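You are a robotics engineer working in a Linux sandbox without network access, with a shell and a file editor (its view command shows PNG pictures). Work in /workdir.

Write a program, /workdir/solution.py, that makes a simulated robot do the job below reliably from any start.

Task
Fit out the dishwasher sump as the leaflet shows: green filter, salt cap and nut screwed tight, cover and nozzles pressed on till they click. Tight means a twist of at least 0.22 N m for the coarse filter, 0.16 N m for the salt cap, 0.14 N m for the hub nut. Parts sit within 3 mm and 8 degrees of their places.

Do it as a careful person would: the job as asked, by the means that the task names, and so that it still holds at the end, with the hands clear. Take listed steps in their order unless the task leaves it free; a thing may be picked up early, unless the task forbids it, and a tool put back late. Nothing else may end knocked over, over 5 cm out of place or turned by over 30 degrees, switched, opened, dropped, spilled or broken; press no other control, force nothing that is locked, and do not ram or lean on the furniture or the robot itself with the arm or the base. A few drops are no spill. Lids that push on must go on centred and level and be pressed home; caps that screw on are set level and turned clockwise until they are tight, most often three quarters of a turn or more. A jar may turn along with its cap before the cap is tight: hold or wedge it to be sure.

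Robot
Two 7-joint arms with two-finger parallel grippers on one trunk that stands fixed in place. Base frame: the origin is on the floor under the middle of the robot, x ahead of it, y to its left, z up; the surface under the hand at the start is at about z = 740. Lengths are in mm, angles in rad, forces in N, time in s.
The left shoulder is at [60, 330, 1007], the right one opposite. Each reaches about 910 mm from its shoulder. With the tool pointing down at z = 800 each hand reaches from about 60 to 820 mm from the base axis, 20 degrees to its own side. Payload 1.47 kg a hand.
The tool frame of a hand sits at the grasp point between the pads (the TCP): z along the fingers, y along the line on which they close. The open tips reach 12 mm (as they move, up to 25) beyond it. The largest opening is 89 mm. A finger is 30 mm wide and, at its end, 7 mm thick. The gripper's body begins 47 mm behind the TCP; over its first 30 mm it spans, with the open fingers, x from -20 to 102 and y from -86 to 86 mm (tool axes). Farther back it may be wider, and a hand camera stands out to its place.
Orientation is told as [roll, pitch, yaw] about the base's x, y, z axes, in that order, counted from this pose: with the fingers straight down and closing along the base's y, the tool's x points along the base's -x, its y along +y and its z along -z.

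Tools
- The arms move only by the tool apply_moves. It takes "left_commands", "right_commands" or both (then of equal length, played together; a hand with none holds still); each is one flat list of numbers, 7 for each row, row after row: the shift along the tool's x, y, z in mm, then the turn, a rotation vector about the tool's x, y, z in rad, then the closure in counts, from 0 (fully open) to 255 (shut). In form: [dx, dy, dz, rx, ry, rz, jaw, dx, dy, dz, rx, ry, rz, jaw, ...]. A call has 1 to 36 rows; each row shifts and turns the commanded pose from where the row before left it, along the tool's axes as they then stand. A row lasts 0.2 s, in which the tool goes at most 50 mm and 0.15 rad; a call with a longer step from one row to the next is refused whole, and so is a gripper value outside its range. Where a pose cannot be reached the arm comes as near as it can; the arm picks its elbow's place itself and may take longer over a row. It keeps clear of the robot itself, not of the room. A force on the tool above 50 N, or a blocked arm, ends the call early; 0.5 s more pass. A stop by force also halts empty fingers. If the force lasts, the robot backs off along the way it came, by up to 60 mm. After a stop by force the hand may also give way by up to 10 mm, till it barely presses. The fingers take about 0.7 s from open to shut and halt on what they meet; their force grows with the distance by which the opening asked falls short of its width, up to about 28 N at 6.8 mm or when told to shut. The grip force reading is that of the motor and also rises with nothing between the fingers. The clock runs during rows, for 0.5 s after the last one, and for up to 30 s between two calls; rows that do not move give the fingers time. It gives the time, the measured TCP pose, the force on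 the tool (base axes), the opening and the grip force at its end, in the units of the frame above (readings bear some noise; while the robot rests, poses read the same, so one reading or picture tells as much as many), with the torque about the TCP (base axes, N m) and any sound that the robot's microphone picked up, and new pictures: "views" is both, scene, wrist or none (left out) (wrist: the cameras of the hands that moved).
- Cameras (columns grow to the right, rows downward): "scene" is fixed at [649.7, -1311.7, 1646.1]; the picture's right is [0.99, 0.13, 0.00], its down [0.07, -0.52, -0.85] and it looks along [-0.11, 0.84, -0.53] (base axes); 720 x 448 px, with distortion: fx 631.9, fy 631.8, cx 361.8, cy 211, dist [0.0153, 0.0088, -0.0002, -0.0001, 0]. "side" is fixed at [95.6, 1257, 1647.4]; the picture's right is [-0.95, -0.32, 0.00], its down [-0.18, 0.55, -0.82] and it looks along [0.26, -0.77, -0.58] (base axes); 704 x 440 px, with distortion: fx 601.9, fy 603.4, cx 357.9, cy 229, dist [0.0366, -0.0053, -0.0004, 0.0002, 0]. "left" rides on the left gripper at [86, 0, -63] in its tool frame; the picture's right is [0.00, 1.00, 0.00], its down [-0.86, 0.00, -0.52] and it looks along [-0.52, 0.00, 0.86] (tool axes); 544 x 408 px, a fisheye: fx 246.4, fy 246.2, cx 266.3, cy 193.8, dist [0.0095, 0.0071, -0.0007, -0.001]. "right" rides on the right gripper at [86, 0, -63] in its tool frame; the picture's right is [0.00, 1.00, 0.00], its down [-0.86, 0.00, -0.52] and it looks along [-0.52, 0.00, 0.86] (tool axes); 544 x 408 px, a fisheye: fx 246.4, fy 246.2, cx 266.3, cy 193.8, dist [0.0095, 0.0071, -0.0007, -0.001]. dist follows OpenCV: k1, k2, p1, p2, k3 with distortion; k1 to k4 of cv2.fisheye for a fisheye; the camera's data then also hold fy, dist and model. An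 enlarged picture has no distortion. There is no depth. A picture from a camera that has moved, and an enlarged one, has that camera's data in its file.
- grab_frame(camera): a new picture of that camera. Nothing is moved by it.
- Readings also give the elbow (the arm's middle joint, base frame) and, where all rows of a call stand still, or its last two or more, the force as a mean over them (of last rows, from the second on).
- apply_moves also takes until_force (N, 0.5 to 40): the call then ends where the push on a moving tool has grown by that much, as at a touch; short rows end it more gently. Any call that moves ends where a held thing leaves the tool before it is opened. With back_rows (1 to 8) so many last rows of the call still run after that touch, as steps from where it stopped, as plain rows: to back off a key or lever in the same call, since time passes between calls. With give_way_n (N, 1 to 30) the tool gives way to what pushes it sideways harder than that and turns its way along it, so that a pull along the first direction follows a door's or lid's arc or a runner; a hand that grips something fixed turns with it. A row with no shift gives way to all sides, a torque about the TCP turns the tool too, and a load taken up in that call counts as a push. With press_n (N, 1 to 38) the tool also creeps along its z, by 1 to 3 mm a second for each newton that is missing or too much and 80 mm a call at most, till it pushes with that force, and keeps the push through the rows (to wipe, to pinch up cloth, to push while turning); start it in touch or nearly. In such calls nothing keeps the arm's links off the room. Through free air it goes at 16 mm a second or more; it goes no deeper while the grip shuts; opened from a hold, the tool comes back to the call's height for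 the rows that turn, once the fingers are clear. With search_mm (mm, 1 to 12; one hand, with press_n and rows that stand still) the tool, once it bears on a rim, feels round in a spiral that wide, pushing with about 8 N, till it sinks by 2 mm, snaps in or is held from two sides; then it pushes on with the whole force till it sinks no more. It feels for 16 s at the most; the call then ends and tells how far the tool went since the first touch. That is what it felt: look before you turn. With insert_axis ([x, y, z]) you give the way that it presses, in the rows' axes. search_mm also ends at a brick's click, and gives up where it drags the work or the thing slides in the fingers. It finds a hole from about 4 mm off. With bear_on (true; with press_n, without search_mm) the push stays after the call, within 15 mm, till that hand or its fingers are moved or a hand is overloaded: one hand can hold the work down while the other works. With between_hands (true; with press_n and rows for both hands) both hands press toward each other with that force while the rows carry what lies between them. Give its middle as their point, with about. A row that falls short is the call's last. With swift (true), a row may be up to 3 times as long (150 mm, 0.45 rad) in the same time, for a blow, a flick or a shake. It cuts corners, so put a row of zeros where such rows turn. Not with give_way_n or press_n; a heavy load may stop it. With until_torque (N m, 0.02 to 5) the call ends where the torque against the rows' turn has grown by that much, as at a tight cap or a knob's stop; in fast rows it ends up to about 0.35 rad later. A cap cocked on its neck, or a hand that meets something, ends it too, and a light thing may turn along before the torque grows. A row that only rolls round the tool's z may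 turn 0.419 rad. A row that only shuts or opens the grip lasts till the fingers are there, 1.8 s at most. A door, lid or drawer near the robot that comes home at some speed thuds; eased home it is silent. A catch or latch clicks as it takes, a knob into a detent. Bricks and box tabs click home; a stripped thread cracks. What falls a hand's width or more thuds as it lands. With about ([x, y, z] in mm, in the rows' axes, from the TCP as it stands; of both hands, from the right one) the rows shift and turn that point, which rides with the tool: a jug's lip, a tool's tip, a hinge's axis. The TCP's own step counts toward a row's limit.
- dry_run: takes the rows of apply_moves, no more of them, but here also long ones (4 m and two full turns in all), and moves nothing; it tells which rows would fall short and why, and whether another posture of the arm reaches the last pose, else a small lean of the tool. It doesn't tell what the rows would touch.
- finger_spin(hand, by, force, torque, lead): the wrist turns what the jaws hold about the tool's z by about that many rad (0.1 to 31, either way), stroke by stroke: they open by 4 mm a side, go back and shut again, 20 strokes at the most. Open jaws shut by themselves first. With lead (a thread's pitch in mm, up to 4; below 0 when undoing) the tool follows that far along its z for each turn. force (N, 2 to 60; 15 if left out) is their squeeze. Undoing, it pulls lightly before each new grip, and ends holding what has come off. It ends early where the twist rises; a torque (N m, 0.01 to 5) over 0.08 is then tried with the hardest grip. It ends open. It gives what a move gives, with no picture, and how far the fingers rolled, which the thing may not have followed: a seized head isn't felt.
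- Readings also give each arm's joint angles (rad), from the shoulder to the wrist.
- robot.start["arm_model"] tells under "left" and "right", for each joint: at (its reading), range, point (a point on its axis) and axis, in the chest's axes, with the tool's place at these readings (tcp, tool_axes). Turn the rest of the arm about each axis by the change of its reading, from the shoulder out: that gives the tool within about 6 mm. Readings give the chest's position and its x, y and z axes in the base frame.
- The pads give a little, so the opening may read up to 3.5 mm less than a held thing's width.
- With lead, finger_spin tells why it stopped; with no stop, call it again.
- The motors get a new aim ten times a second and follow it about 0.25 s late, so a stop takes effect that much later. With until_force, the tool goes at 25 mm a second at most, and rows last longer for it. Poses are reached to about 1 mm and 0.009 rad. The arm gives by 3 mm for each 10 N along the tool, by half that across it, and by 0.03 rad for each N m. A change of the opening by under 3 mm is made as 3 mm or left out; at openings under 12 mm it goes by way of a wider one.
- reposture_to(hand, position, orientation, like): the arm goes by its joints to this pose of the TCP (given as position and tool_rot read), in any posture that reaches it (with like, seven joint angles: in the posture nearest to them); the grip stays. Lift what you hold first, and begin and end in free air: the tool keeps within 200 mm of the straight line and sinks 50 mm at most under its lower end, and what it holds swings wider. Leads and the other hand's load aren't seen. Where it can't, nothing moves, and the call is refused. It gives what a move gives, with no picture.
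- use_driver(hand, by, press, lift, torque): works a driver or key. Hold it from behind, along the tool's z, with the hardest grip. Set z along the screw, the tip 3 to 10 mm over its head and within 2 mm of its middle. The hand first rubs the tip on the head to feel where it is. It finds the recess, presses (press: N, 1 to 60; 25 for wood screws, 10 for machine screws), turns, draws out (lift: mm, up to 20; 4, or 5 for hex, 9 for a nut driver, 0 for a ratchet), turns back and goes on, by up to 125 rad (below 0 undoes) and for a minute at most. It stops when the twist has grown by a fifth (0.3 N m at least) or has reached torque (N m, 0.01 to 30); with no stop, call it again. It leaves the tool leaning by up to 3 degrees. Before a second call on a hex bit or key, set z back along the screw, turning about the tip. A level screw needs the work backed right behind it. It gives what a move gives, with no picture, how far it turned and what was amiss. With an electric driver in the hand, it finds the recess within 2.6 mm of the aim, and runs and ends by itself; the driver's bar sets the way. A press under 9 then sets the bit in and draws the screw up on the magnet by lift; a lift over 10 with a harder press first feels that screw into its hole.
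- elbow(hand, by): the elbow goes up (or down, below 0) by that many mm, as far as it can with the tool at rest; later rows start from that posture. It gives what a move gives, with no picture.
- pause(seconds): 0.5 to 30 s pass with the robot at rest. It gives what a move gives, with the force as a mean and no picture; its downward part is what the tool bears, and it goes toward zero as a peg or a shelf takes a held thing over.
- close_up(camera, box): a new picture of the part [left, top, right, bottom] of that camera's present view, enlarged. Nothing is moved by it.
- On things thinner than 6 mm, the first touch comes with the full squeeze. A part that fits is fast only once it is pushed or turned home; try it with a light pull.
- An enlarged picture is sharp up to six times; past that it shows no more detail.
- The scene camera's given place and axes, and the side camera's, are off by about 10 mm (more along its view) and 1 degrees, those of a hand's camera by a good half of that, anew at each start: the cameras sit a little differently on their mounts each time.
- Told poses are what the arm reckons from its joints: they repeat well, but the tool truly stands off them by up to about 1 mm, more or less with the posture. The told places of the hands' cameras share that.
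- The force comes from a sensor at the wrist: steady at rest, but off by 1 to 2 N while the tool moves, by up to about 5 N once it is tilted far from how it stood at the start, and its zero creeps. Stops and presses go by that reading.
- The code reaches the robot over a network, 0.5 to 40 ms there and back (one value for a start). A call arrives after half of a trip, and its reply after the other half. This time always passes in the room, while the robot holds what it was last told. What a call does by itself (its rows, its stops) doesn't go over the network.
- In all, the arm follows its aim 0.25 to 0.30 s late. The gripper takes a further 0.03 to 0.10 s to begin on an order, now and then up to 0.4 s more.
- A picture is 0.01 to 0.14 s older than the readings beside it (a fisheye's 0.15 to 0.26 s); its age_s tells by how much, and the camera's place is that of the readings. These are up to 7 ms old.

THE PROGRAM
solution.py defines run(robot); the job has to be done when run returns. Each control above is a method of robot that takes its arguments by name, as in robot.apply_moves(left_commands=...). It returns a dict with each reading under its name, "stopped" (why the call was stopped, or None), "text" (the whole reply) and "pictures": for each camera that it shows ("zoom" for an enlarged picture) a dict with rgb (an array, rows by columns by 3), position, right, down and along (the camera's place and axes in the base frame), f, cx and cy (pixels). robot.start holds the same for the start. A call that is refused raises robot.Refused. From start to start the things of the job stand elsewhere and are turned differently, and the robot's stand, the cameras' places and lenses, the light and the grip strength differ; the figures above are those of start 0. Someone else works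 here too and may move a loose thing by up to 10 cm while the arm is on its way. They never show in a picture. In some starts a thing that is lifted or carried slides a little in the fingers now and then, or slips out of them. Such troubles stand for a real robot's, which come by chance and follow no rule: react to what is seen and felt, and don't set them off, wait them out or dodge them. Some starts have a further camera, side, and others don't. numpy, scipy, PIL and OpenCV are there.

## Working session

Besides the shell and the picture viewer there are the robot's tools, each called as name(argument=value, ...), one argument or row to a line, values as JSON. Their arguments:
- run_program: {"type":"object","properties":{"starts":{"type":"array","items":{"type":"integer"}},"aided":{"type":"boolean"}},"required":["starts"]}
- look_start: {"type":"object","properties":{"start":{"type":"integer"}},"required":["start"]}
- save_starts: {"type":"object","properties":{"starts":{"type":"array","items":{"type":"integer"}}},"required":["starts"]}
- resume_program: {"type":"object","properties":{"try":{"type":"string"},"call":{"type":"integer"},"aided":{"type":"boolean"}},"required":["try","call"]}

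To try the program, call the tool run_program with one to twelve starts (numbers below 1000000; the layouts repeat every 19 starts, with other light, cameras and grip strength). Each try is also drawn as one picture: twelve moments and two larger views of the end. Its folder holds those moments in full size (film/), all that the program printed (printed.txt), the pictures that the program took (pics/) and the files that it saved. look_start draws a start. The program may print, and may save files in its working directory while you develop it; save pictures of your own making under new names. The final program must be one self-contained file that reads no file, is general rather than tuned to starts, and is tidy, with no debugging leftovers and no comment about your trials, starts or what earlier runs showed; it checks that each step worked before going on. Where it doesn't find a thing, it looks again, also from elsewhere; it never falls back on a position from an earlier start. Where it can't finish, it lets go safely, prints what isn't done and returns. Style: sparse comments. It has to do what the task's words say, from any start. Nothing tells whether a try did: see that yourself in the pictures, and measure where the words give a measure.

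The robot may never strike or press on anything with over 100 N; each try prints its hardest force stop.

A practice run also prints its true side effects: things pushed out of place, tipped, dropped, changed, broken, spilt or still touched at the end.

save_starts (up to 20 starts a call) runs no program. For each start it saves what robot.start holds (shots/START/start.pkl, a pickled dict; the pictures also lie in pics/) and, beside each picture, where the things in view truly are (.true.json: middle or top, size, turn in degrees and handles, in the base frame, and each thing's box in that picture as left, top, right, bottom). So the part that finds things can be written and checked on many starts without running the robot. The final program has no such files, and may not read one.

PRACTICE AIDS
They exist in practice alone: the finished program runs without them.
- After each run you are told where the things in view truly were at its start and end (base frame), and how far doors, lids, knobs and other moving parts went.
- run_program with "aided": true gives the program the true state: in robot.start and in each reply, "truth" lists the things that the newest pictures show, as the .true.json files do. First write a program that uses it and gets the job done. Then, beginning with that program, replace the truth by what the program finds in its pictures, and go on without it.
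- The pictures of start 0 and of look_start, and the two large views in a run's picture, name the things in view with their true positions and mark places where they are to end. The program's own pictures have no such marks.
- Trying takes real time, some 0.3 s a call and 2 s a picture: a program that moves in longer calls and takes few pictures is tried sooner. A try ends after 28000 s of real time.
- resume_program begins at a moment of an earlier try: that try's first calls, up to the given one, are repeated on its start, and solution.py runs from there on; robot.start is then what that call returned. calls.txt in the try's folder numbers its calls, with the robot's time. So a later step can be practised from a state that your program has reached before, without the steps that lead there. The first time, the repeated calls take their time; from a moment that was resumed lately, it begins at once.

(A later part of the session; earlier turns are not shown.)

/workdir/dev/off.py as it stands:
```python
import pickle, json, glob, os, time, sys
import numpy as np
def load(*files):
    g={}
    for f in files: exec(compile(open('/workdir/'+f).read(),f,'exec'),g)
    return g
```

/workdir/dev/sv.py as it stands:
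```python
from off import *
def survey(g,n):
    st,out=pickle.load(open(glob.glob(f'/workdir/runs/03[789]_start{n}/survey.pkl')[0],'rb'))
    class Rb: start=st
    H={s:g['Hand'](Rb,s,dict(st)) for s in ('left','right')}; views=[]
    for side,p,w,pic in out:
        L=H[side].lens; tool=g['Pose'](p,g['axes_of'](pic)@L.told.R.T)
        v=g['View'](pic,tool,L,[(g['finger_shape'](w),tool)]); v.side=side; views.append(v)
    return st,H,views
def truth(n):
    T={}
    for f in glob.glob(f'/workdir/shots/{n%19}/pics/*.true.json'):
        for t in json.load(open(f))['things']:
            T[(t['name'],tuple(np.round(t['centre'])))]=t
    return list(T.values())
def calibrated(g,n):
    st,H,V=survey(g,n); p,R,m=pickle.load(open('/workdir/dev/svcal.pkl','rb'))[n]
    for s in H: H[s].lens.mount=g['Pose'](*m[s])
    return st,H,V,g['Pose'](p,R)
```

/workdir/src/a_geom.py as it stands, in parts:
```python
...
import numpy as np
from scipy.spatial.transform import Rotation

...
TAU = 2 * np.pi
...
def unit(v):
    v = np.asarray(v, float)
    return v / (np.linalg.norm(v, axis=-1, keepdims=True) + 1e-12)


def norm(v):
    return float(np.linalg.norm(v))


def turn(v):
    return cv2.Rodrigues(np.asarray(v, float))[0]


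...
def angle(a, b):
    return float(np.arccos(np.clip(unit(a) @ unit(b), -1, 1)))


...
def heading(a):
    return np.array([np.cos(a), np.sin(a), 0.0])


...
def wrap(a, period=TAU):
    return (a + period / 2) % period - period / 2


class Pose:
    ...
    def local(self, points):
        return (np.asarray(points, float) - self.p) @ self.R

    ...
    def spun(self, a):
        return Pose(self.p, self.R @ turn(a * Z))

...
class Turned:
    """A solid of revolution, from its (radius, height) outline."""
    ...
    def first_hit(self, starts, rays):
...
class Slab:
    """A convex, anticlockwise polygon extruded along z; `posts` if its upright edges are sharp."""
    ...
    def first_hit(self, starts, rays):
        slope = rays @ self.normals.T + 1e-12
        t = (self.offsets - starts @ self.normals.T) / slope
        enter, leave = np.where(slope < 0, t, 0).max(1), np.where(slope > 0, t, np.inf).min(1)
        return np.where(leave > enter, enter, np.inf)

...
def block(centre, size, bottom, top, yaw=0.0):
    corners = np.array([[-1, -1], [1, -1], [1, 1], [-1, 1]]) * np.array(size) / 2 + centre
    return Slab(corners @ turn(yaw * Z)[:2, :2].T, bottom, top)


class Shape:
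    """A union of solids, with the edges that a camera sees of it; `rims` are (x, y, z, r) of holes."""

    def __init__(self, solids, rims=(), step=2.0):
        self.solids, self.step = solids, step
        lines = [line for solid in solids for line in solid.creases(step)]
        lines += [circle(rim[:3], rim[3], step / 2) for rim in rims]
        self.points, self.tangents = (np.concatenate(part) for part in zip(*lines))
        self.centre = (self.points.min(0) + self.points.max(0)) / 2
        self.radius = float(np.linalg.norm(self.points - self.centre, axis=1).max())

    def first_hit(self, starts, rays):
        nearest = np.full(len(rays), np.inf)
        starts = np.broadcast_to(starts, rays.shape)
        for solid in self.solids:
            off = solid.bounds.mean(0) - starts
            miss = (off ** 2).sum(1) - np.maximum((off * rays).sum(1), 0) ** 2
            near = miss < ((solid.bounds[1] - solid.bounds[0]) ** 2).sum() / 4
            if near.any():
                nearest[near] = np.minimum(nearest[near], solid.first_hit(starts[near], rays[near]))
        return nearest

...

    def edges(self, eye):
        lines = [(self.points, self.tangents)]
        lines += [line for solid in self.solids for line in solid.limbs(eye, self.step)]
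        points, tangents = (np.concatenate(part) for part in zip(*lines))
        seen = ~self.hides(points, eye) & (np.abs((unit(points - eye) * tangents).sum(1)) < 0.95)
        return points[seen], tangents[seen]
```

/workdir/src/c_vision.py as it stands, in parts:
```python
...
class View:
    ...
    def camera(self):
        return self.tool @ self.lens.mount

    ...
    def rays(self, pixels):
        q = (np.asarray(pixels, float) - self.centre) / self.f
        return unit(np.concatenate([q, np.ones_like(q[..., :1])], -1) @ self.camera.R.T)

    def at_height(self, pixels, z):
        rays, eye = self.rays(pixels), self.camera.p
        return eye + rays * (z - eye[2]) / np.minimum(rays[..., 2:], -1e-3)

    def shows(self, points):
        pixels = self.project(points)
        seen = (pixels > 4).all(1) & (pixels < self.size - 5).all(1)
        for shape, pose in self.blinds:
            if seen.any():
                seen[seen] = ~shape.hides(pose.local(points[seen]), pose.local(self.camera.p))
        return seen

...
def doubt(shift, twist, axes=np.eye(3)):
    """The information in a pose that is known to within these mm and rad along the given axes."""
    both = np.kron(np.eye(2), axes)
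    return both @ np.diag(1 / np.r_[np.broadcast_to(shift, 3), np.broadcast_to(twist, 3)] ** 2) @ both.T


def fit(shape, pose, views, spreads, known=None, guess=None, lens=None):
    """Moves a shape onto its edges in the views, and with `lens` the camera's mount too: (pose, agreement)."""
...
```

```bash
cd /workdir; mkdir -p dev/v1; cp src/*.py dev/v1/
python3 - <<'E'
s=open('src/a_geom.py').read()
s=s.replace('''    """A union of solids, with the edges that a camera sees of it; `rims` are (x, y, z, r) of holes."""

    def __init__(self, solids, rims=(), step=2.0):
        self.solids, self.step = solids, step
''','''    """A union of solids, with the edges that a camera sees of it.

    `rims` are (x, y, z, r) of holes, and `bulk` are rough solids that only take up room.
    """

    def __init__(self, solids, rims=(), step=2.0, bulk=()):
        self.solids, self.bulk, self.step = solids, list(bulk), step
''')
s=s.replace('''        for solid in self.solids:
            off = solid''','''        for solid in self.solids + self.bulk:
            off = solid''')
s=s.replace('''    def edges(self, eye):
        lines = [(self.points''','''    def relief(self, pose, xs, ys):
        """The height of its top over a grid; -inf beside it."""
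        sky = pose.p[2] + 1000
        starts = np.stack(np.meshgrid(xs, ys, [sky], indexing="ij"), -1).reshape(-1, 3)
        return sky - self.first_hit(pose.local(starts), np.tile(-pose.R[2], (len(starts), 1))).reshape(len(xs), -1)

    def edges(self, eye):
        lines = [(self.points''')
open('src/a_geom.py','w').write(s)
E
cat > src/b_parts.py <<'E'


# ---------------------------------------------------------------- the things, in mm from each one's underside

TABLE, BOARD, DECK = 740.0, 8.0, 60.0
WELL, DRAIN, PUMP, NECK, TOWER = (-55, -25), (92, -55), (36, -55), (82, 42), (0, 48)
SOCKETS = {"teal": (-55, 55, -95, 95), "orange": (-135, 135)}


class Kind:
    """What a thing looks like, and for a part how it is held and where it goes.

    folds: its symmetry about z (0 if round). tilts: the leans at which it comes to rest, the usual one first.
    grip: (width, height of the fingertips). waist: (width, height) where it can be pinched when it lies.
    seat: (x, y, z) on the sump. entry: the height over its seat at which it meets the sump.
    """

    def __init__(self, name, colour, shape, folds=0, tilts=(0,), grip=None, waist=None, seat=None, entry=0):
        self.name, self.colour, self.shape, self.folds, self.tilts = name, colour, shape, folds, np.radians(tilts)
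        self.grip, self.waist, self.seat, self.entry = grip, waist, seat, entry


def rounded(a, b, r):
    return [(sx * (a - r) + r * np.cos(t), sy * (b - r) + r * np.sin(t))
            for k, (sx, sy) in enumerate([(1, 1), (-1, 1), (-1, -1), (1, -1)])
            for t in np.linspace(k, k + 1, 5) * np.pi / 2]


def peg(r, height, bevel, at=(0, 0, 0), rise=None):
    return Turned([(0, 0), (r, 0), (r, height - (rise or bevel)), (r - bevel, height), (0, height)], at)


def tube(inner, outer, height, at):
    return Turned([(inner, 0), (outer, 0), (outer, height), (inner, height)], at)


SUMP = Kind("sump", "grey", folds=1, shape=Shape(
    [Slab(rounded(124.6, 89.8, 20), DECK - 10, DECK, posts=False),
     tube(17.5, 20, 8, (*PUMP, DECK)), peg(2.5, 13, 0.7, (*PUMP, DECK)), tube(20.7, 24.2, 15, (*NECK, DECK)),
     Turned([(0, 0), (20, 0), (16, 40), (9, 40), (9, 69.5), (7.5, 71), (0, 71)], (*TOWER, DECK)),
     peg(3, 8, 1.2, (-107, -62, DECK)), peg(3, 8, 1.2, (-3, 12, DECK))],
    [(*WELL, DECK, 28.1), (*DRAIN, DECK, 10.3)], step=3, bulk=[block((36, -100), (22, 34), 0, 45)]))
LEAFLET = Kind("leaflet", "grey", folds=1, shape=Shape(
    [block((15, 0), (30, 412), 0, 1)], step=6,
    bulk=[block((d + 6, 0), (12, 420), 0, min(272, 1.62 * d + 22)) for d in range(0, 200, 12)]))
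RAIL_BOARD = Kind("board with rails", "wood", folds=1, shape=Shape(
    [block((0, 0), (320, 260), 0, BOARD)] + [block((100, y), (80, 8), BOARD, 15) for y in (70, -10)], step=5))
COLLAR_BOARD = Kind("board with collars", "wood", folds=1, shape=Shape(
    [block((0, 0), (320, 260), 0, BOARD)] + [tube(6, 10, 9, (x, y, BOARD)) for x in (-75, -125) for y in (5, 50, 95)],
    step=5, bulk=[peg(14, 7, 0.5, (10, 5, BOARD))]))

VALVE = Kind("check valve", "red", Shape([Turned([(0, 0), (8.6, 0), (10, 1.4), (10, 10), (13, 10), (13, 12), (6.5, 15),
                                                  (6.5, 26.5), (5, 28), (0, 28)])], step=1.5),
             tilts=(0, 114, 71, 180), grip=(13, 16), waist=(26, 11), seat=(*DRAIN, 50), entry=10)
IMPELLER = Kind("impeller", "grey", Shape([Turned([(2.8, 0), (16, 0), (16, 2), (6, 2), (6, 19.4), (5.4, 20), (2.8, 20)])]
                                          + [block((10.25, 0), (10.5, 2), 2, 12, k * TAU / 6) for k in range(6)], step=1.5),
                folds=6, tilts=(0, 90, 140), grip=(12, 13), waist=(32, 6), seat=(*PUMP, DECK), entry=13)
COVER = Kind("pump cover", "grey", Shape([peg(23.4, 25, 1, rise=2.6)]),
             tilts=(0, 90), grip=(47, 11), waist=(47, 12), seat=(*PUMP, 60.5), entry=20)
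SALT_CAP = Kind("salt cap", "blue", Shape([peg(28.5, 18, 1.5)]),
                tilts=(0, 90), grip=(57, 6), waist=(57, 9), seat=(*NECK, DECK), entry=15)
PLATE = Kind("sieve plate", "grey", Shape([block((0, 0), (120, 92), 0, 1.8), block((44, 0), (3.4, 35.5), 1.8, 18),
                                           block((-44, 0), (3.4, 35.5), 1.8, 18)],
                                          [(0, 0, 1.8, 28.2), (52, 37, 1.8, 3.8), (-52, -37, 1.8, 3.8)], step=3),
             folds=2, grip=(4, 5), seat=(*WELL, DECK), entry=8)
FINE_FILTER = Kind("fine filter", "grey", Shape([Turned([(24.3, 0), (27, 0), (27, 48), (31, 48), (31, 51), (27.5, 51),
                                                         (27.5, 60), (24.3, 60)])], step=2.5),
                   tilts=(0, 85), grip=(55, 52), waist=(54, 29), seat=(*WELL, 14), entry=48)
COARSE_FILTER = Kind("coarse filter", "green", Shape([Turned([(0, 0), (22.4, 0), (23.6, 1.2), (23.6, 41), (27.5, 41),
                                                              (27.5, 44), (20, 44), (20, 3), (0, 3)]),
                                                      block((0, 0), (49, 8), 44, 60)], step=2.5),
                     folds=2, tilts=(0, 85), grip=(8, 46), waist=(47, 22), seat=(*WELL, 34), entry=40)
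RING = Kind("bearing ring", "yellow", Shape([Turned([(9.4, 0), (15.5, 0), (16, 0.5), (16, 4.5), (15.5, 5), (9.4, 5)])],
                                            step=1.5), grip=(32, 0.5), seat=(*TOWER, 100), entry=31)
SPRAY_ARM = Kind("spray arm", "grey", Shape([Slab([(149, -11.5), (149, 11.5), (15, 22), (-15, 22), (-149, 11.5),
                                                   (-149, -11.5), (-15, -22), (15, -22)], 0, 16, posts=False)],
                                            [(0, 0, 16, 9.35)] + [(x, 0, 16, 5.2) for x in sum(SOCKETS.values(), ())], step=3),
                 folds=2, grip=(45, 2.5), seat=(*TOWER, 105), entry=26)
NUT = Kind("hub nut", "grey", Shape([peg(15, 16.3, 1, rise=3.2)], step=1.5),
           tilts=(0, 90), grip=(30, 4.5), waist=(30, 8), seat=(*TOWER, 121), entry=10)
TEAL, ORANGE = (Kind(f"{colour} nozzle", colour, Shape([Turned([(0, 0), (3.8, 0), (5, 1.2), (5, 9), (9, 9), (9, 18), (6, 22),
                                                                (0, 22)])], step=1.2),
                     tilts=(90, 64, 0, 180), waist=(18, 13.5), entry=9) for colour in SOCKETS)

FIXTURES = [SUMP, LEAFLET, RAIL_BOARD, COLLAR_BOARD]
STEPS = [VALVE, IMPELLER, COVER, SALT_CAP, PLATE, FINE_FILTER, COARSE_FILTER, RING, SPRAY_ARM, NUT] + 4 * [TEAL] + 2 * [ORANGE]
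E
cat > src/c2_spot.py <<'E'


# ---------------------------------------------------------------- finding things

# ln(green / red), ln(green / blue) and their spread
COLOURS = {"red": (-0.9, 0.3, 0.22), "orange": (-0.5, 0.65, 0.14), "yellow": (-0.11, 0.68, 0.12),
           "wood": (-0.1, 0.29, 0.1), "grey": (-0.02, 0.03, 0.06), "mint": (0.12, 0.16, 0.06),
           "green": (0.43, 0.22, 0.12), "teal": (0.75, 0.05, 0.14), "blue": (0.45, -0.35, 0.16)}
CELL = 2.0


class Atlas:
    """Top views of the table, put together from many pictures."""

    def __init__(self, views):
        self.views = views
        self.xs, self.ys = np.arange(120, 1000, CELL), np.arange(-800, 800, CELL)
        self.layers, self.maps = [self.classify(view) for view in views], {}

    @staticmethod
    def classify(view):
        """Per pixel: the weight that it deserves, and that weight shared out among the colours."""
        rgb = cv2.GaussianBlur(view.rgb.astype(np.float32), (0, 0), 1.0)
        tones = np.log(rgb + 8)
        a, b = tones[..., 1] - tones[..., 0], tones[..., 1] - tones[..., 2]
        odds = {name: 1 / (1 + ((a - p) ** 2 + (b - q) ** 2) / s ** 2 / 4) ** 4 for name, (p, q, s) in COLOURS.items()}
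        pixels = np.stack(np.meshgrid(*(np.arange(4, n, 8) for n in view.size)), -1).reshape(-1, 2)
        steep = np.maximum(-view.rays(pixels)[:, 2], 0) ** 6 * view.shows(view.at_height(pixels, TABLE))
        weight = cv2.resize(steep.reshape(-1, len(range(4, view.size[0], 8))).astype(np.float32), rgb.shape[1::-1])
        weight *= np.interp(np.median(rgb, axis=2), [240, 252], [1, 0.05]).astype(np.float32)
        total = sum(odds.values())
        return weight, {name: odd / total * weight for name, odd in odds.items()}

    def share(self, colour, z):
        """How surely each cell of the level z has this colour."""
        if (colour, z) not in self.maps:
            size = (len(self.ys), len(self.xs))
            sums = np.zeros((*size[::-1], 2), np.float32)
            for view, (weight, shares) in zip(self.views, self.layers):
                plane = np.c_[CELL * Y, CELL * X, [self.xs[0], self.ys[0], z] - view.camera.p]
                lens = np.array([[view.f, 0, view.centre[0]], [0, view.f, view.centre[1]], [0, 0, 1]])
                warp = lens @ view.camera.R.T @ plane
                ahead = warp[2, 0] * np.arange(size[0]) + warp[2, 1] * np.arange(size[1])[:, None] + warp[2, 2] > 0
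                sums += cv2.warpPerspective(np.dstack([shares[colour], weight]), warp, size,
                                            flags=cv2.INTER_LINEAR | cv2.WARP_INVERSE_MAP) * ahead[..., None]
            self.maps[colour, z] = sums[..., 0] / (sums[..., 1] + 0.003)
        return self.maps[colour, z]

    def blobs(self, kind, taken, count):
        """The places that are most like the kind's outline in its colour: (contrast, x, y, yaw)."""
        shape, rest = kind.shape, resting(kind.shape, kind.tilts[0], 0, 0, 0, 0)
        span = CELL * np.arange(-int(shape.radius / CELL) - 6, int(shape.radius / CELL) + 7)
        relief = Shape(shape.solids).relief(rest, span, span)
        body = ndimage.binary_fill_holes(relief > 0)
        fringe = ndimage.binary_dilation(body, iterations=4) & ~ndimage.binary_dilation(body)
        if kind is LEAFLET:
            fringe[span > 10] = False
        kernel = (body / body.sum() - fringe / fringe.sum()).astype(np.float32)
        share = self.share(kind.colour, TABLE + 4 * round(np.median(relief[relief > 0]) / 4 + (kind not in FIXTURES)))
        yaws = np.linspace(0, np.pi, 45, endpoint=False) if shape.radius > 60 else [0.0]
        if kind is LEAFLET:
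            yaws = np.linspace(-0.7, 0.7, 41)
        middle = ((len(span) - 1) / 2,) * 2
        contrast = np.array([cv2.filter2D(share, -1, cv2.warpAffine(
            kernel, cv2.getRotationMatrix2D(middle, np.degrees(yaw), 1), kernel.shape)) for yaw in yaws])
        best, found = contrast.max(0), []
        for shape, pose in taken:
            best[shape.relief(pose, self.xs, self.ys) > 0] = -1
        for _ in range(count):
            i, j = np.unravel_index(best.argmax(), best.shape)
            if best[i, j] > 0.1:
                found.append((float(best[i, j]), self.xs[i], self.ys[j], yaws[contrast[:, i, j].argmax()]))
            best[np.hypot(self.xs[:, None] - self.xs[i], self.ys - self.ys[j]) < np.sqrt(body.sum()) * CELL * 0.8] = -1
        return found


def resting(shape, tilt, yaw, x, y, floor):
    """The pose in which a shape leans toward yaw by tilt, with its middle over (x, y) and its foot on the floor."""
    R = turn(yaw * Z) @ turn(tilt * Y)
    return Pose([*([x, y] - (R @ shape.centre)[:2]), floor - (shape.points @ R[2]).min()], R)
E
sed -i 's/^from scipy.spatial.transform import Rotation/from scipy import ndimage\nfrom scipy.spatial.transform import Rotation/' src/a_geom.py
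cat > /tmp/t.py <<'E'
from sv import *
g=load('src/a_geom.py','src/b_parts.py','src/c_vision.py','src/c2_spot.py','src/d_arm.py'); globals().update(g)
pal=dict(red=(0,0,255),orange=(0,128,255),yellow=(0,255,255),wood=(90,130,170),grey=(255,255,255),mint=(60,90,60),green=(0,220,0),teal=(220,220,0),blue=(255,0,0))
out=[]
for n in (19,23,24,27,32,35):
    st,H,V,sump=calibrated(g,n); t=time.time(); A=Atlas(V)
    im=sum(A.share(c,756.)[...,None]*np.array(pal[c]) for c in pal); print(time.time()-t)
    out.append(im[::-1,::-1].astype(np.uint8))
cv2.imwrite('/tmp/a.png',np.vstack([np.hstack(out[i:i+2]) for i in (0,2,4)]))
E
./py /tmp/t.py
```

```text
1.1310198307037354
1.207705020904541
1.0558810234069824
1.0292010307312012
1.0530400276184082
1.0383729934692383
```

View /tmp/a.png

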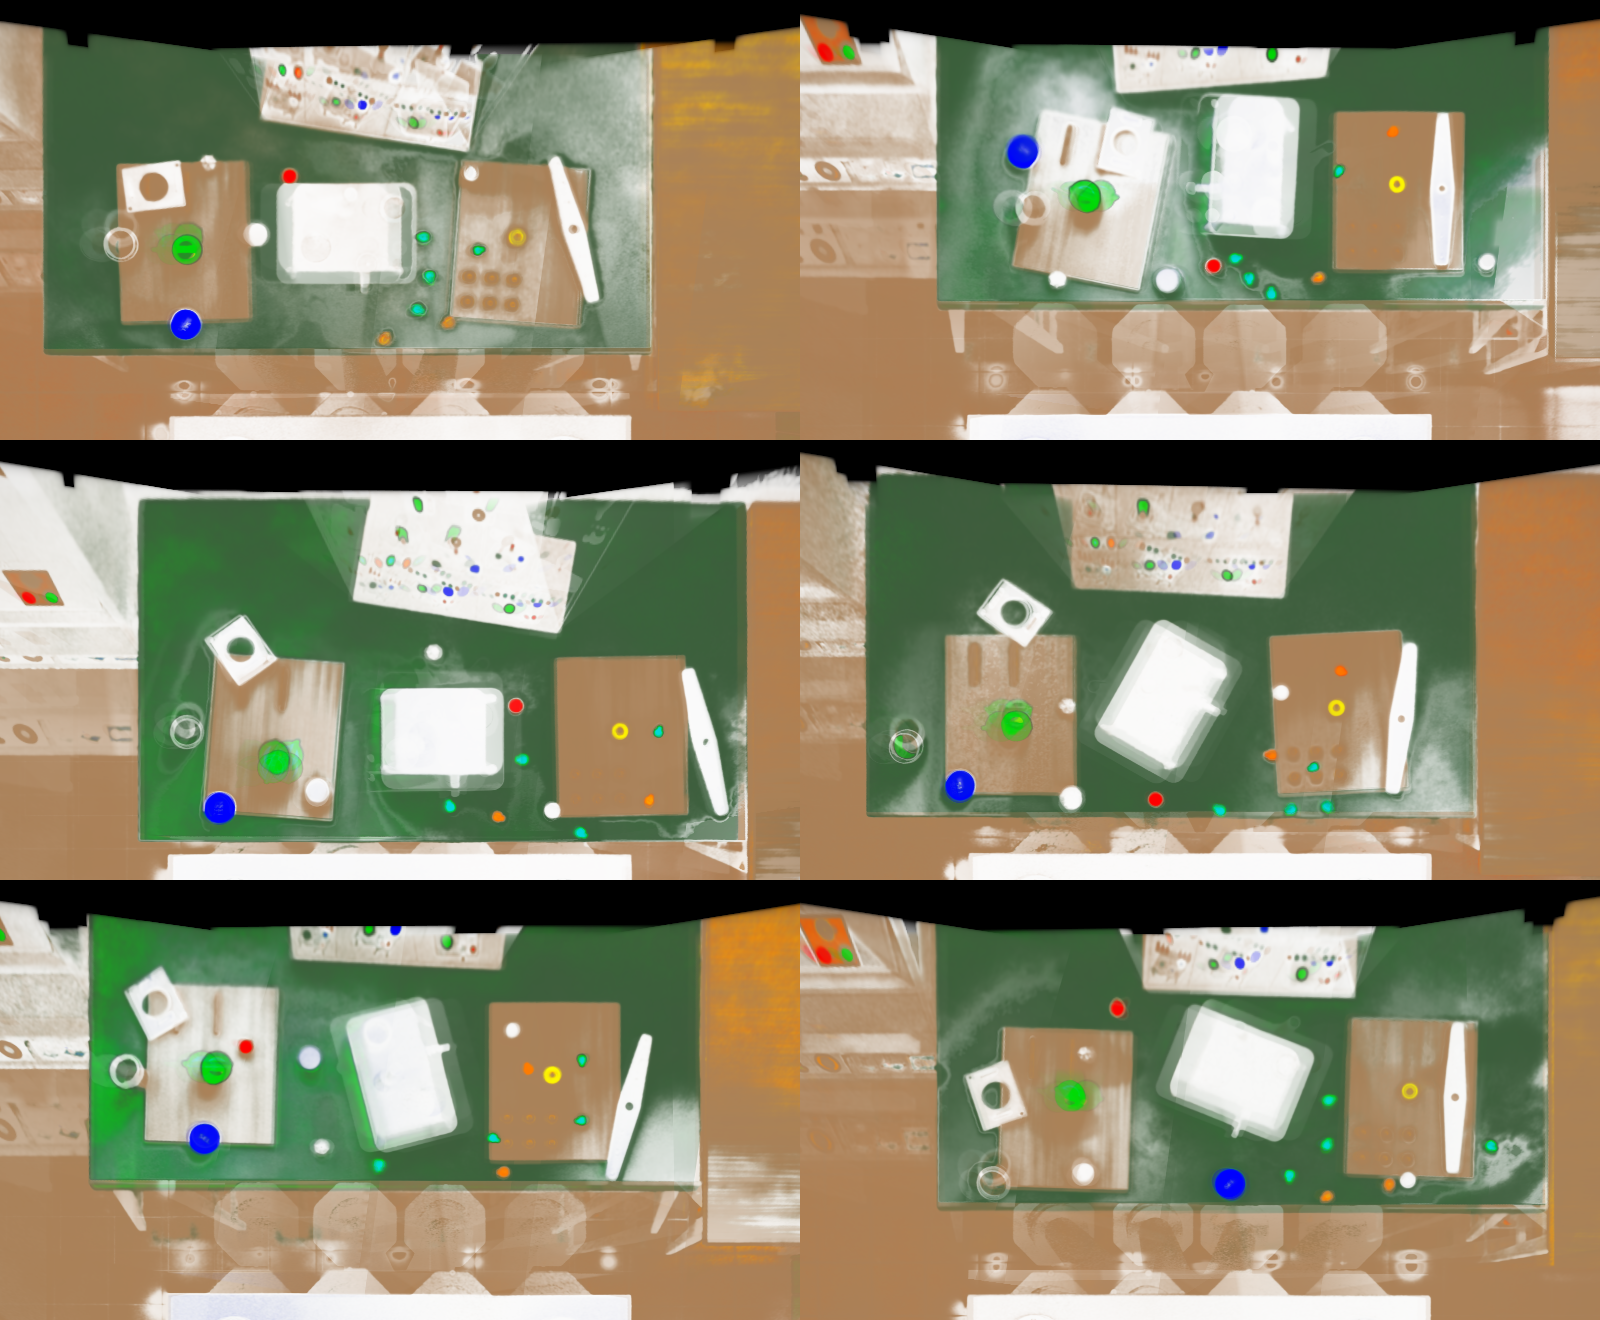

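```bash
cd /workdir; cat > src/c2_spot.py <<'E'


# ---------------------------------------------------------------- finding things

# ln(green / red), ln(green / blue) and their spread
COLOURS = {"red": (-0.9, 0.3, 0.22), "orange": (-0.5, 0.65, 0.14), "yellow": (-0.11, 0.68, 0.12),
           "wood": (-0.1, 0.29, 0.1), "grey": (-0.02, 0.03, 0.06), "mint": (0.12, 0.16, 0.06),
           "green": (0.43, 0.22, 0.12), "teal": (0.75, 0.05, 0.14), "blue": (0.45, -0.35, 0.16)}
CELL = 2.0


def colour_shares(rgb):
    """How surely each pixel has each colour, once the cast that shows on the table is taken out."""
    tones = np.log(rgb + 8)
    a, b = tones[..., 1] - tones[..., 0], tones[..., 1] - tones[..., 2]
    table = (a + b > 0.2) & (np.abs(a - b - 0.03) < 0.25)
    cast = np.median((a - b)[table]) / 2 + 0.02 if table.mean() > 0.1 else 0
    odds = {name: (1 + ((a - cast - p) ** 2 + (b + cast - q) ** 2) / (2 * s) ** 2) ** -4 for name, (p, q, s) in COLOURS.items()}
    total = sum(odds.values())
    return {name: odd / total for name, odd in odds.items()}


class Atlas:
    """Top views of the table, put together from many pictures."""

    def __init__(self, views):
        self.views, self.layers = views, []
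        self.xs, self.ys = np.arange(120, 1000, CELL), np.arange(-800, 800, CELL)
        for view in views:
            rgb = cv2.GaussianBlur(view.rgb.astype(np.float32), (0, 0), 1.0)
            pixels = np.stack(np.meshgrid(*(np.arange(4, n, 8) for n in view.size)), -1)
            flat = pixels.reshape(-1, 2)
            weight = np.maximum(-view.rays(flat)[:, 2], 0) ** 6 * view.shows(view.at_height(flat, TABLE))
            weight = cv2.resize(weight.reshape(pixels.shape[:2]), rgb.shape[1::-1])
            weight *= np.interp(np.median(rgb, axis=2), [240, 252], [1, 0.1])
            self.layers.append((16 * np.sqrt(rgb + 8), weight.astype(np.float32), colour_shares(rgb)))

    def level(self, colour, z):
        """For each cell at the height z: how surely it has this colour, and its edge as (cos, sin) of twice its angle."""
        size = (len(self.ys), len(self.xs))
        sums, weights = np.zeros((3, *size[::-1]), np.float32), 0.003
        for view, (tones, weight, shares) in zip(self.views, self.layers):
            plane = np.c_[CELL * Y, CELL * X, [self.xs[0], self.ys[0], z] - view.camera.p]
            warp = np.array([[view.f, 0, view.centre[0]], [0, view.f, view.centre[1]], [0, 0, 1]]) @ view.camera.R.T @ plane
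            tones, weight, share = (cv2.warpPerspective(layer, warp, size, flags=cv2.INTER_LINEAR | cv2.WARP_INVERSE_MAP)
                                    for layer in (tones, weight, shares[colour].astype(np.float32)))
            ahead = warp[2, 0] * np.arange(size[0]) + warp[2, 1] * np.arange(size[1])[:, None] + warp[2, 2] > 0
            weight = cv2.erode(weight, None) * ahead
            gx, gy = cv2.Sobel(tones, -1, 0, 1) / 8, cv2.Sobel(tones, -1, 1, 0) / 8
            xx, yy, xy = (gx * gx).sum(2), (gy * gy).sum(2), (gx * gy).sum(2)
            sums += weight * np.array([share, (xx - yy) / (xx + yy + 30), 2 * xy / (xx + yy + 30)])
            weights = weights + weight
        return sums / weights

    def places(self, kind, taken, count):
        """Where colour and edges are most like the kind seen from above: (likeness, x, y, yaw)."""
        shape = Shape(kind.shape.solids, kind.shape.rims, step=1)
        rest = resting(shape, kind.tilts[0], 0, 0, 0, 0)
        span = CELL * np.arange(-int(shape.radius / CELL) - 6, int(shape.radius / CELL) + 7)
        relief = shape.relief(rest, span, span)
        height, body = np.median(relief[relief > 0]), relief > 0
        fringe = ndimage.binary_dilation(body, iterations=4) & ~ndimage.binary_dilation(body)
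        points, tangents = shape.edges(rest.local(1e4 * Z + X))
        points, tangents = rest(points), tangents @ rest.R.T
        kept = np.abs(points[:, 2] - height) < 10
        if kind is LEAFLET:
            fringe[span > 0], kept = False, kept & (points[:, 0] < -14)
        doubled = 2 * np.arctan2(tangents[kept, 0], -tangents[kept, 1])
        kernels = [body / body.sum() - fringe / fringe.sum()] + [
            np.histogram2d(*points[kept, :2].T, 2 * [np.r_[span, span[-1] + CELL] - CELL / 2], weights=part)[0] / kept.sum()
            for part in (np.cos(doubled), np.sin(doubled))]
        share, cos, sin = self.level(kind.colour, TABLE + height + (0 if kind in FIXTURES else BOARD / 2))
        yaws = np.arange(-0.8, 0.8, 0.03) if kind is LEAFLET else np.arange(0, np.pi, min(0.1, 6 / shape.radius))
        yaws, likeness = yaws if shape.radius > 60 else [0.0], []
        for yaw in yaws:
            spin = cv2.getRotationMatrix2D(((len(span) - 1) / 2,) * 2, np.degrees(yaw), 1)
            blob, u, v = (cv2.warpAffine(kernel.astype(np.float32), spin, kernel.shape) for kernel in kernels)
            c, s = np.cos(2 * yaw), np.sin(2 * yaw)
            likeness.append(cv2.filter2D(share, -1, blob) + cv2.filter2D(cos, -1, c * u - s * v)
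                            + cv2.filter2D(sin, -1, s * u + c * v))
        best, found = np.max(likeness, 0), []
        best[taken] = -1
        for _ in range(count):
            i, j = np.unravel_index(best.argmax(), best.shape)
            found.append((float(best[i, j]), self.xs[i], self.ys[j], yaws[np.argmax([each[i, j] for each in likeness])]))
            best[np.hypot(self.xs[:, None] - self.xs[i], self.ys - self.ys[j]) < 0.8 * shape.radius] = -1
        return found


def resting(shape, tilt, yaw, x, y, floor):
    """The pose in which a shape leans toward yaw by tilt, with its middle over (x, y) and its foot on the floor."""
    R = turn(yaw * Z) @ turn(tilt * Y)
    return Pose([*([x, y] - (R @ shape.centre)[:2]), floor - (shape.points @ R[2]).min()], R)
E
sed -i 's/self.solids, self.bulk, self.step = solids, list(bulk), step/self.solids, self.rims, self.bulk, self.step = solids, rims, list(bulk), step/' src/a_geom.py
cat > /tmp/t.py <<'E'
from sv import *
g=load('src/a_geom.py','src/b_parts.py','src/c_vision.py','src/c2_spot.py','src/d_arm.py'); globals().update(g)
NM={'pump impeller':'impeller','spare spray arm':'spray arm','dishwasher sump':'sump'}
for n in map(int,sys.argv[1:]):
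    st,H,V,sump=calibrated(g,n); t=time.time(); A=Atlas(V); T=truth(n)
    taken=np.zeros((len(A.xs),len(A.ys)),bool); s=''
    for k in FIXTURES[:3]+STEPS[:10]+[TEAL,ORANGE]:
        P=A.places(k,taken,1+{TEAL:4,ORANGE:2,RAIL_BOARD:2}.get(k,2))
        C=[np.array(x['centre'][:2]) for x in T if NM.get(x['name'],x['name'])==k.name]
        if k is SUMP: C=[sump.p[:2]]
        s+=' |'+k.name[:3]+' '+' '.join('%d%s'%(p[0]*100,'*' if any(norm(c-p[1:3])<10 for c in C) else '') for p in P)
        if k in (SUMP,LEAFLET):
            po=resting(k.shape,0,P[0][3],P[0][1],P[0][2],740); taken|=k.shape.relief(po,A.xs,A.ys)>0
    print(n,s,round(time.time()-t))
E
(./py /tmp/t.py $(seq 19 28) > /tmp/o1 2>&1 & ./py /tmp/t.py $(seq 29 37) > /tmp/o2 2>&1; wait; cat /tmp/o1 /tmp/o2)
```

```text
19  |sum 67 54 49 |lea 156 117 113 |boa 97 71 59 |che 160* 71 67 |imp 58 56* 51 |pum 145* 69 66 |sal 160* 76 60 |sie 104* 83 80 |fin 133* 64 50 |coa 130* 62 60 |bea 83* 72 64 |spr 141* 48 48 |hub 136* 84 82 |tea 63* 61* 60* 54* 33 |ora 37 37 34 28
20  |sum 72 48 47 |lea 132 111 90 |boa 122 73 57 |che 147* 87 74 |imp 78* 70 53 |pum 155* 72 69 |sal 169* 79 48 |sie 107* 73 67 |fin 110* 58 46 |coa 136* 54 53 |bea 86* 72 72 |spr 140* 47 44 |hub 124* 89 80 |tea 78* 77* 75* 71* 35 |ora 65 61* 41 27
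21  |sum 69 63 52 |lea 145 123 113 |boa 89 83 83 |che 124* 79 73 |imp 87* 84 57 |pum 158* 76 74 |sal 165* 78 71 |sie 121* 83 69 |fin 140* 68 58 |coa 134* 65 46 |bea 90* 70 65 |spr 139* 54 49 |hub 117* 84 80 |tea 77* 66* 57* 50* 40* |ora 52 49 40 26
22  |sum 64 54 50 |lea 134 112 111 |boa 117 114 85 |che 130* 75 68 |imp 85* 64 64 |pum 154* 70 67 |sal 147* 73 51 |sie 97* 78 69 |fin 122* 59 39 |coa 133* 74 32 |bea 93* 68 67 |spr 139* 49 47 |hub 117* 93 85 |tea 69* 57* 57* 56* 36 |ora 85* 67 38 25
23  |sum 71* 62 52 |lea 122 121 110 |boa 114 70 67 |che 151* 93 85 |imp 66* 56 50 |pum 125* 74 66 |sal 122* 64 49 |sie 66 61 59 |fin 107* 51 48 |coa 131* 54 48 |bea 128* 72 70 |spr 140* 48 47 |hub 97 72 70 |tea 74* 71* 69* 67* 35 |ora 97 51* 42 27
24  |sum 84 56 55 |lea 137 97 87 |boa 124 108 64 |che 149* 105 81 |imp 71* 68 61 |pum 139* 68 67 |sal 157* 71 55 |sie 110* 73 72 |fin 137* 52 42 |coa 127* 80 41 |bea 111* 69 68 |spr 142* 50 48 |hub 162* 89 81 |tea 82* 79* 78* 69* 52 |ora 80 78* 40 28
25  |sum 80* 54 47 |lea 129 102 83 |boa 118 110 50 |che 169* 85 76 |imp 76 69* 59 |pum 146* 75 65 |sal 158* 75 63 |sie 95* 88 82 |fin 143* 61 35 |coa 125* 70 30 |bea 103* 68 65 |spr 139* 49 49 |hub 138* 90 82 |tea 88* 78* 75* 68* 33 |ora 96* 74 37 27
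26  |sum 80 51 46 |lea 143 133 124 |boa 98 79 76 |che 148* 88 73 |imp 91 63* 52 |pum 152* 68 63 |sal 166* 68 64 |sie 100* 85 83 |fin 130* 62 53 |coa 145* 65 48 |bea 112* 75 71 |spr 150* 47 46 |hub 152* 90 73 |tea 59* 57 33 32 32 |ora 72 41 31 26
27  |sum 61 53 51 |lea 121 108 96 |boa 115 104 96 |che 163* 80 80 |imp 75 54 54* |pum 140* 71 67 |sal 150* 54 53 |sie 122* 74 56 |fin 127* 60 49 |coa 124* 83 45 |bea 103* 70 64 |spr 99 50 47 |hub 164* 73 72 |tea 66* 32 30 30* 29 |ora 85 56 39 26
28  |sum 67 58 46 |lea 151 102 98 |boa 126 75 51 |che 157* 83 77 |imp 87 61* 60 |pum 149* 69 66 |sal 167* 79 62 |sie 117* 79 62 |fin 101* 55 51 |coa 127* 57 43 |bea 129* 68 67 |spr 121* 46 44 |hub 127* 84 74 |tea 68* 65* 60* 54* 33 |ora 68* 51 42 24
29  |sum 75 53 48 |lea 155 148 127 |boa 86 84 83 |che 159* 78 78 |imp 79 78* 53 |pum 148* 78 65 |sal 140* 69 55 |sie 104* 88 69 |fin 145* 52 39 |coa 132* 74 35 |bea 71* 67 60 |spr 125* 59 48 |hub 104* 89 77 |tea 70* 57* 53* 32 31* |ora 90* 38 32 28
30  |sum 79 66 51 |lea 110 106 102 |boa 111 100 66 |che 123* 111 82 |imp 70 65 64* |pum 123* 82 68 |sal 68 64 51 |sie 110* 67 65 |fin 115* 52 45 |coa 131* 83 43 |bea 128* 69 69 |spr 141* 50 43 |hub 128* 103 81 |tea 82* 73* 62* 51* 41 |ora 64* 51 48 27
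31  |sum 76 56 54 |lea 153 96 87 |boa 108 107 48 |che 136* 90 77 |imp 66 59 54 |pum 149* 79 64 |sal 147* 73 64 |sie 120* 74 65 |fin 124* 54 46 |coa 130* 59 38 |bea 108* 72 68 |spr 144* 45 43 |hub 129* 94 92 |tea 83* 83* 74* 70* 34 |ora 64 47 44* 26
32  |sum 67* 54 51 |lea 127 126 110 |boa 119 89 62 |che 165* 80 78 |imp 80* 69 60 |pum 143* 73 72 |sal 150* 66 59 |sie 91* 74 58 |fin 121* 53 51 |coa 129* 72 47 |bea 97* 67 65 |spr 142* 44 44 |hub 146* 94 84 |tea 76* 72* 71* 66* 36 |ora 100* 78 44 25
33  |sum 57 52 46 |lea 116 102 97 |boa 110 90 85 |che 162* 81 75 |imp 64 57* 56 |pum 150* 89 71 |sal 162* 80 71 |sie 106* 81 62 |fin 109* 64 57 |coa 136* 63 46 |bea 108* 64 62 |spr 148* 46 45 |hub 140* 81 72 |tea 60* 39* 34 33 32 |ora 99 38 38 27
34  |sum 66 53 46 |lea 109 98 96 |boa 104 103 59 |che 79 78* 78 |imp 74 73* 50 |pum 159* 62 59 |sal 162* 74 62 |sie 101* 80 71 |fin 135* 69 60 |coa 135* 73 52 |bea 124* 63 60 |spr 138* 51 46 |hub 149* 85 75 |tea 75* 68* 64* 34 34* |ora 90* 77 40 28
35  |sum 61 54 49 |lea 133 119 93 |boa 103 90 66 |che 149* 91 70 |imp 64* 63 58 |pum 150* 67 66 |sal 142* 76 53 |sie 92* 86 66 |fin 118* 59 54 |coa 124* 60 41 |bea 109* 67 63 |spr 139* 55 50 |hub 145* 90 85 |tea 79* 77* 61* 56* 33 |ora 65* 50 36 27
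36  |sum 78 50 46 |lea 142 112 112 |boa 119 112 52 |che 152* 81 76 |imp 86 81* 59 |pum 153* 85 76 |sal 163* 74 58 |sie 128* 76 55 |fin 122* 69 56 |coa 134* 65 51 |bea 113* 75 68 |spr 133* 55 50 |hub 165* 88 86 |tea 78* 72* 64* 59* 36* |ora 88* 83 41 26
37  |sum 75 56 50 |lea 150 106 105 |boa 106 93 58 |che 149* 80 77 |imp 89 62* 57 |pum 142* 70 68 |sal 142* 69 63 |sie 105* 89 75 |fin 136* 59 57 |coa 134* 67 49 |bea 81* 65 64 |spr 150* 49 49 |hub 142* 94 93 |tea 73* 66* 52* 43* 34 |ora 90 62 40 26
```

```bash
cd /workdir; python3 - <<'E'
s=open('src/c2_spot.py').read()
s=s.replace("floor - (shape.points @ R[2]).min()], R)","floor - min(0, (shape.points @ R[2]).min())], R)")
s=s.replace('''    def places(self, kind, taken, count):''','''    def places(self, kind, floor, allowed, count):''')
s=s.replace("TABLE + height + (0 if kind in FIXTURES else BOARD / 2))","floor + height)")
s=s.replace("        best[taken] = -1\n","        best[~allowed] = -1\n")
s+='''

def rest_poses(kind, x, y, yaw, floor, tilts):
    """First guesses for a thing at this place: level or propped on an edge, and in its other ways of lying."""
    if kind in FIXTURES:
        return [resting(kind.shape, 0, yaw + half, x, y, floor) for half in (0, np.pi)[:1 if kind is LEAFLET else 2]]
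    spins = [yaw] if kind.shape.radius > 60 else np.arange(0, TAU / kind.folds - 0.1, 0.36) if kind.folds else [0.0]
    prop, poses = min(0.3, 6 / kind.shape.radius), []
    for tilt in tilts:
        for lean, way in ([(tilt, way) for way in np.arange(10) * TAU / 10] if 0 < tilt < 3 else
                          [(tilt, 0)] + [(tilt + prop, way) for way in np.arange(4) * TAU / 4]):
            poses += [resting(kind.shape, lean, way, x, y, floor).spun(spin - way * bool(kind.folds)) for spin in spins]
    return poses


def best_fit(shape, poses, views, known, finest):
    """Fits from each first guess roughly, and from the best of them finely: (pose, agreement)."""
    rough = sorted((fit(shape, pose, views[:3], (4, 3, 2, 1.5), known) for pose in poses), key=lambda each: -each[1])
    spreads = np.geomspace(2, finest, 6)
    return max((fit(shape, pose, views, spreads, known) for pose, _ in rough[:3]), key=lambda each: each[1])


def facing(views, point, count):
    """The views that show the point from most nearly above."""
    views = [view for view in views if view.shows(point[None])[0]]
    return sorted(views, key=lambda view: unit(point - view.camera.p)[2])[:count]


def identify(atlas, kinds, floor, allowed):
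    """Finds a thing for each entry of kinds, if it is to be seen where allowed: (kind, pose)."""
    offers, found = [], []
    for kind in dict.fromkeys(kinds):
        known = doubt((30, 30, 2), (0.003, 0.003, 0.2)) if kind in FIXTURES else doubt((10, 10, 6), 0.5)
        places = atlas.places(kind, floor, allowed, kinds.count(kind) + 3)
        for rank, (likeness, x, y, yaw) in enumerate(places):
            if rank < kinds.count(kind) or likeness > 0.65 * places[kinds.count(kind) - 1][0]:
                views = facing(atlas.views, np.array([x, y, floor]), 4)
                pose, agreement = best_fit(kind.shape, rest_poses(kind, x, y, yaw, floor, kind.tilts), views, known, 0.8)
                offers.append((likeness + 2 * agreement, kind, pose, likeness, agreement))
    return sorted(offers, key=lambda offer: -offer[0])
'''
open('src/c2_spot.py','w').write(s)
E
cat > /tmp/t.py <<'E'
from sv import *
g=load('src/a_geom.py','src/b_parts.py','src/c_vision.py','src/c2_spot.py','src/d_arm.py'); globals().update(g)
NM={'pump impeller':'impeller','spare spray arm':'spray arm','dishwasher sump':'sump'}
for n in map(int,sys.argv[1:]):
    st,H,V,sump=calibrated(g,n); t=time.time(); A=Atlas(V); T=truth(n)
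    ok=np.ones((len(A.xs),len(A.ys)),bool); s=''
    O=identify(A,FIXTURES,740.,ok); t1=time.time()-t
    for k in FIXTURES:
        P=[o for o in O if o[1] is k]
        s+=' |'+k.name[-4:]+' '+' '.join('%d+%d%s'%(o[3]*100,o[4]*100,'*' if k is SUMP and norm(o[2].p-sump.p)<5 and abs(wrap(o[2].yaw-sump.yaw))<.05 else '') for o in P[:3])
        if k in (SUMP,LEAFLET): ok&=~(k.shape.relief(P[0][2],A.xs,A.ys)>0)
    O=identify(A,STEPS,744.,ok)
    for k in dict.fromkeys(STEPS):
        C=[x for x in T if NM.get(x['name'],x['name'])==k.name]; s+=' |'+k.name[:3]
        for o in [o for o in O if o[1] is k][:STEPS.count(k)+1]:
            s+=' %d+%d'%(o[3]*100,o[4]*100)
            for c in C:
                if norm(np.array(c['centre'])-o[2](k.shape.centre))<10:
                    e=np.degrees(angle(o[2].axis,Z))-c['tilt']
                    if 'nozzle' in k.name and angle(o[2].axis,heading(np.radians(c['yaw']-90)))>.6: e=180
                    s+='*' if abs(e)<6 else '(%d)'%e
    print(n,s,round(t1),round(time.time()-t),flush=True)
E
(./py /tmp/t.py $(seq 19 23) > /tmp/o1 2>&1 & ./py /tmp/t.py $(seq 30 34) > /tmp/o2 2>&1; wait; cat /tmp/o1 /tmp/o2)
```

```text
19  |sump 89+57* 63+20 |flet 156+85 117+97 113+96 |ails 97+44 71+39 |lars 66+43 79+27 |che 160+51* |imp 56+39 51+39 |pum 145+66* |sal 160+62* |sie 104+64* 83+26 |fin 133+47* |coa 130+62* |bea 83+37 72+39 |spr 141+57(7) |hub 136+44* |tea 61+62* 60+63* 63+60* 54+54(180) |ora 37+54 37+53 34+54 24 55
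20  |sump 108+55* |flet 132+84 111+82 90+68 |ails 122+47 |lars 83+46 97+35 |che 147+52(6) |imp 70+48 78+35* |pum 155+62* |sal 169+61* |sie 107+55* 73+17 |fin 110+48* |coa 136+53* |bea 86+37(11) 69+40 |spr 140+57* |hub 124+61(10) 89+41 |tea 71+59(7) 78+55* 77+52(180) 75+45(180) |ora 61+64* 41+54 65+42 21 51
21  |sump 92+56* |flet 145+89 123+97 113+98 |ails 80+46 89+34 83+22 |lars 90+43 73+32 76+22 |che 124+46* |imp 87+52* 84+40 |pum 158+65* |sal 165+62* |sie 121+67* 83+26 |fin 140+48* |coa 134+64* |bea 90+46* 70+38 |spr 139+48* |hub 117+51* 84+38 |tea 57+62* 66+50(180) 77+43(180) 40+58(180) 50+50(180) |ora 49+58 40+55 52+44 20 51
22  |sump 85+53* 57+18 56+13 |flet 134+91 112+93 111+89 |ails 117+46 114+47 80+22 |lars 125+52 90+33 |che 130+53* |imp 85+37(14) 64+37 |pum 154+67* |sal 147+63* |sie 97+47* 78+22 |fin 122+43* |coa 133+52* |bea 93+39 67+38 |spr 139+59* |hub 117+59* 93+41 |tea 69+61(180) 57+59* 57+57* 56+43(180) |ora 85+63(180) 67+50 20 47
23  |sump 136+54* |flet 121+96 122+90 110+96 |ails 114+42 |lars 117+49 |che 77+40 77+37 |imp 66+41* 56+38 |pum 74+29 63+34 |sal 122+46* |sie 58+37* 59+16 |fin 107+41* |coa 125+51* |bea 128+51(38) |spr 140+52* |hub 97+41 82+39 |tea 71+61(180) 69+42(180) 35+55 34+53(180) 33+49 |ora 97+45 42+56 36+49 19 54
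30  |sump 111+62* |flet 102+98 110+94 101+91 |ails 100+47 111+42 |lars 123+53 83+38 |che 123+37(-106) 111+34 |imp 64+41* 65+36 |pum 123+60* 82+24 |sal 157+64* |sie 110+71* |fin 115+49* |coa 131+58* |bea 128+60* |spr 141+45* |hub 103+43 74+44 |tea 82+57(180) 73+50(180) 62+44(17) 35+52 41+42 |ora 51+50 47+52 39+53 24 58
31  |sump 104+58* 70+20 |flet 153+92 |ails 108+52 107+52 |lars 98+57 97+39 |che 136+56* 90+37 |imp 59+39 66+31 |pum 149+73* |sal 147+62* |sie 120+73* |fin 124+48* |coa 130+59* |bea 108+43 72+31 |spr 144+55* |hub 129+42(9) 92+41 |tea 83+65* 70+65* 74+61* 83+46(180) |ora 64+67 47+59 44+59* 22 53
32  |sump 146+55* |flet 126+91 110+96 127+87 |ails 119+45 89+43 |lars 125+46 |che 165+60* |imp 80+40(12) 69+33 |pum 143+68* |sal 150+61* |sie 91+47* 74+20 |fin 121+46* |coa 129+61* |bea 97+39(35) 67+33 |spr 77+24 |hub 146+44* |tea 76+51(180) 66+54(6) 71+50(180) 34+50 33+40 |ora 100+55(180) 34+62(180) 44+50 20 51
33  |sump 100+61* |flet 116+94 97+97 97+96 |ails 110+47 90+46 85+22 |lars 120+47 |che 162+50* |imp 64+39 57+37(10) |pum 150+62* |sal 162+68* |sie 106+61* 81+20 |fin 109+32(-12) |coa 136+60* |bea 108+41(17) |spr 148+52* |hub 140+47* |tea 33+51 39+47(180) 60+33(180) 31+39 32+38 |ora 99+48 38+49 34+36 20 50
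34  |sump 103+63* |flet 109+96 96+98 95+18 |ails 113+49 103+50 |lars 123+52 82+34 |che 157+51* |imp 74+52 73+38(128) |pum 159+70* |sal 162+70* |sie 101+58* 80+22 |fin 135+50* |coa 135+61* |bea 124+57(6) |spr 138+54* |hub 149+58(-11) |tea 75+65* 64+62* 68+59(180) 33+59 34+53 |ora 90+54* 77+50 19 50
```

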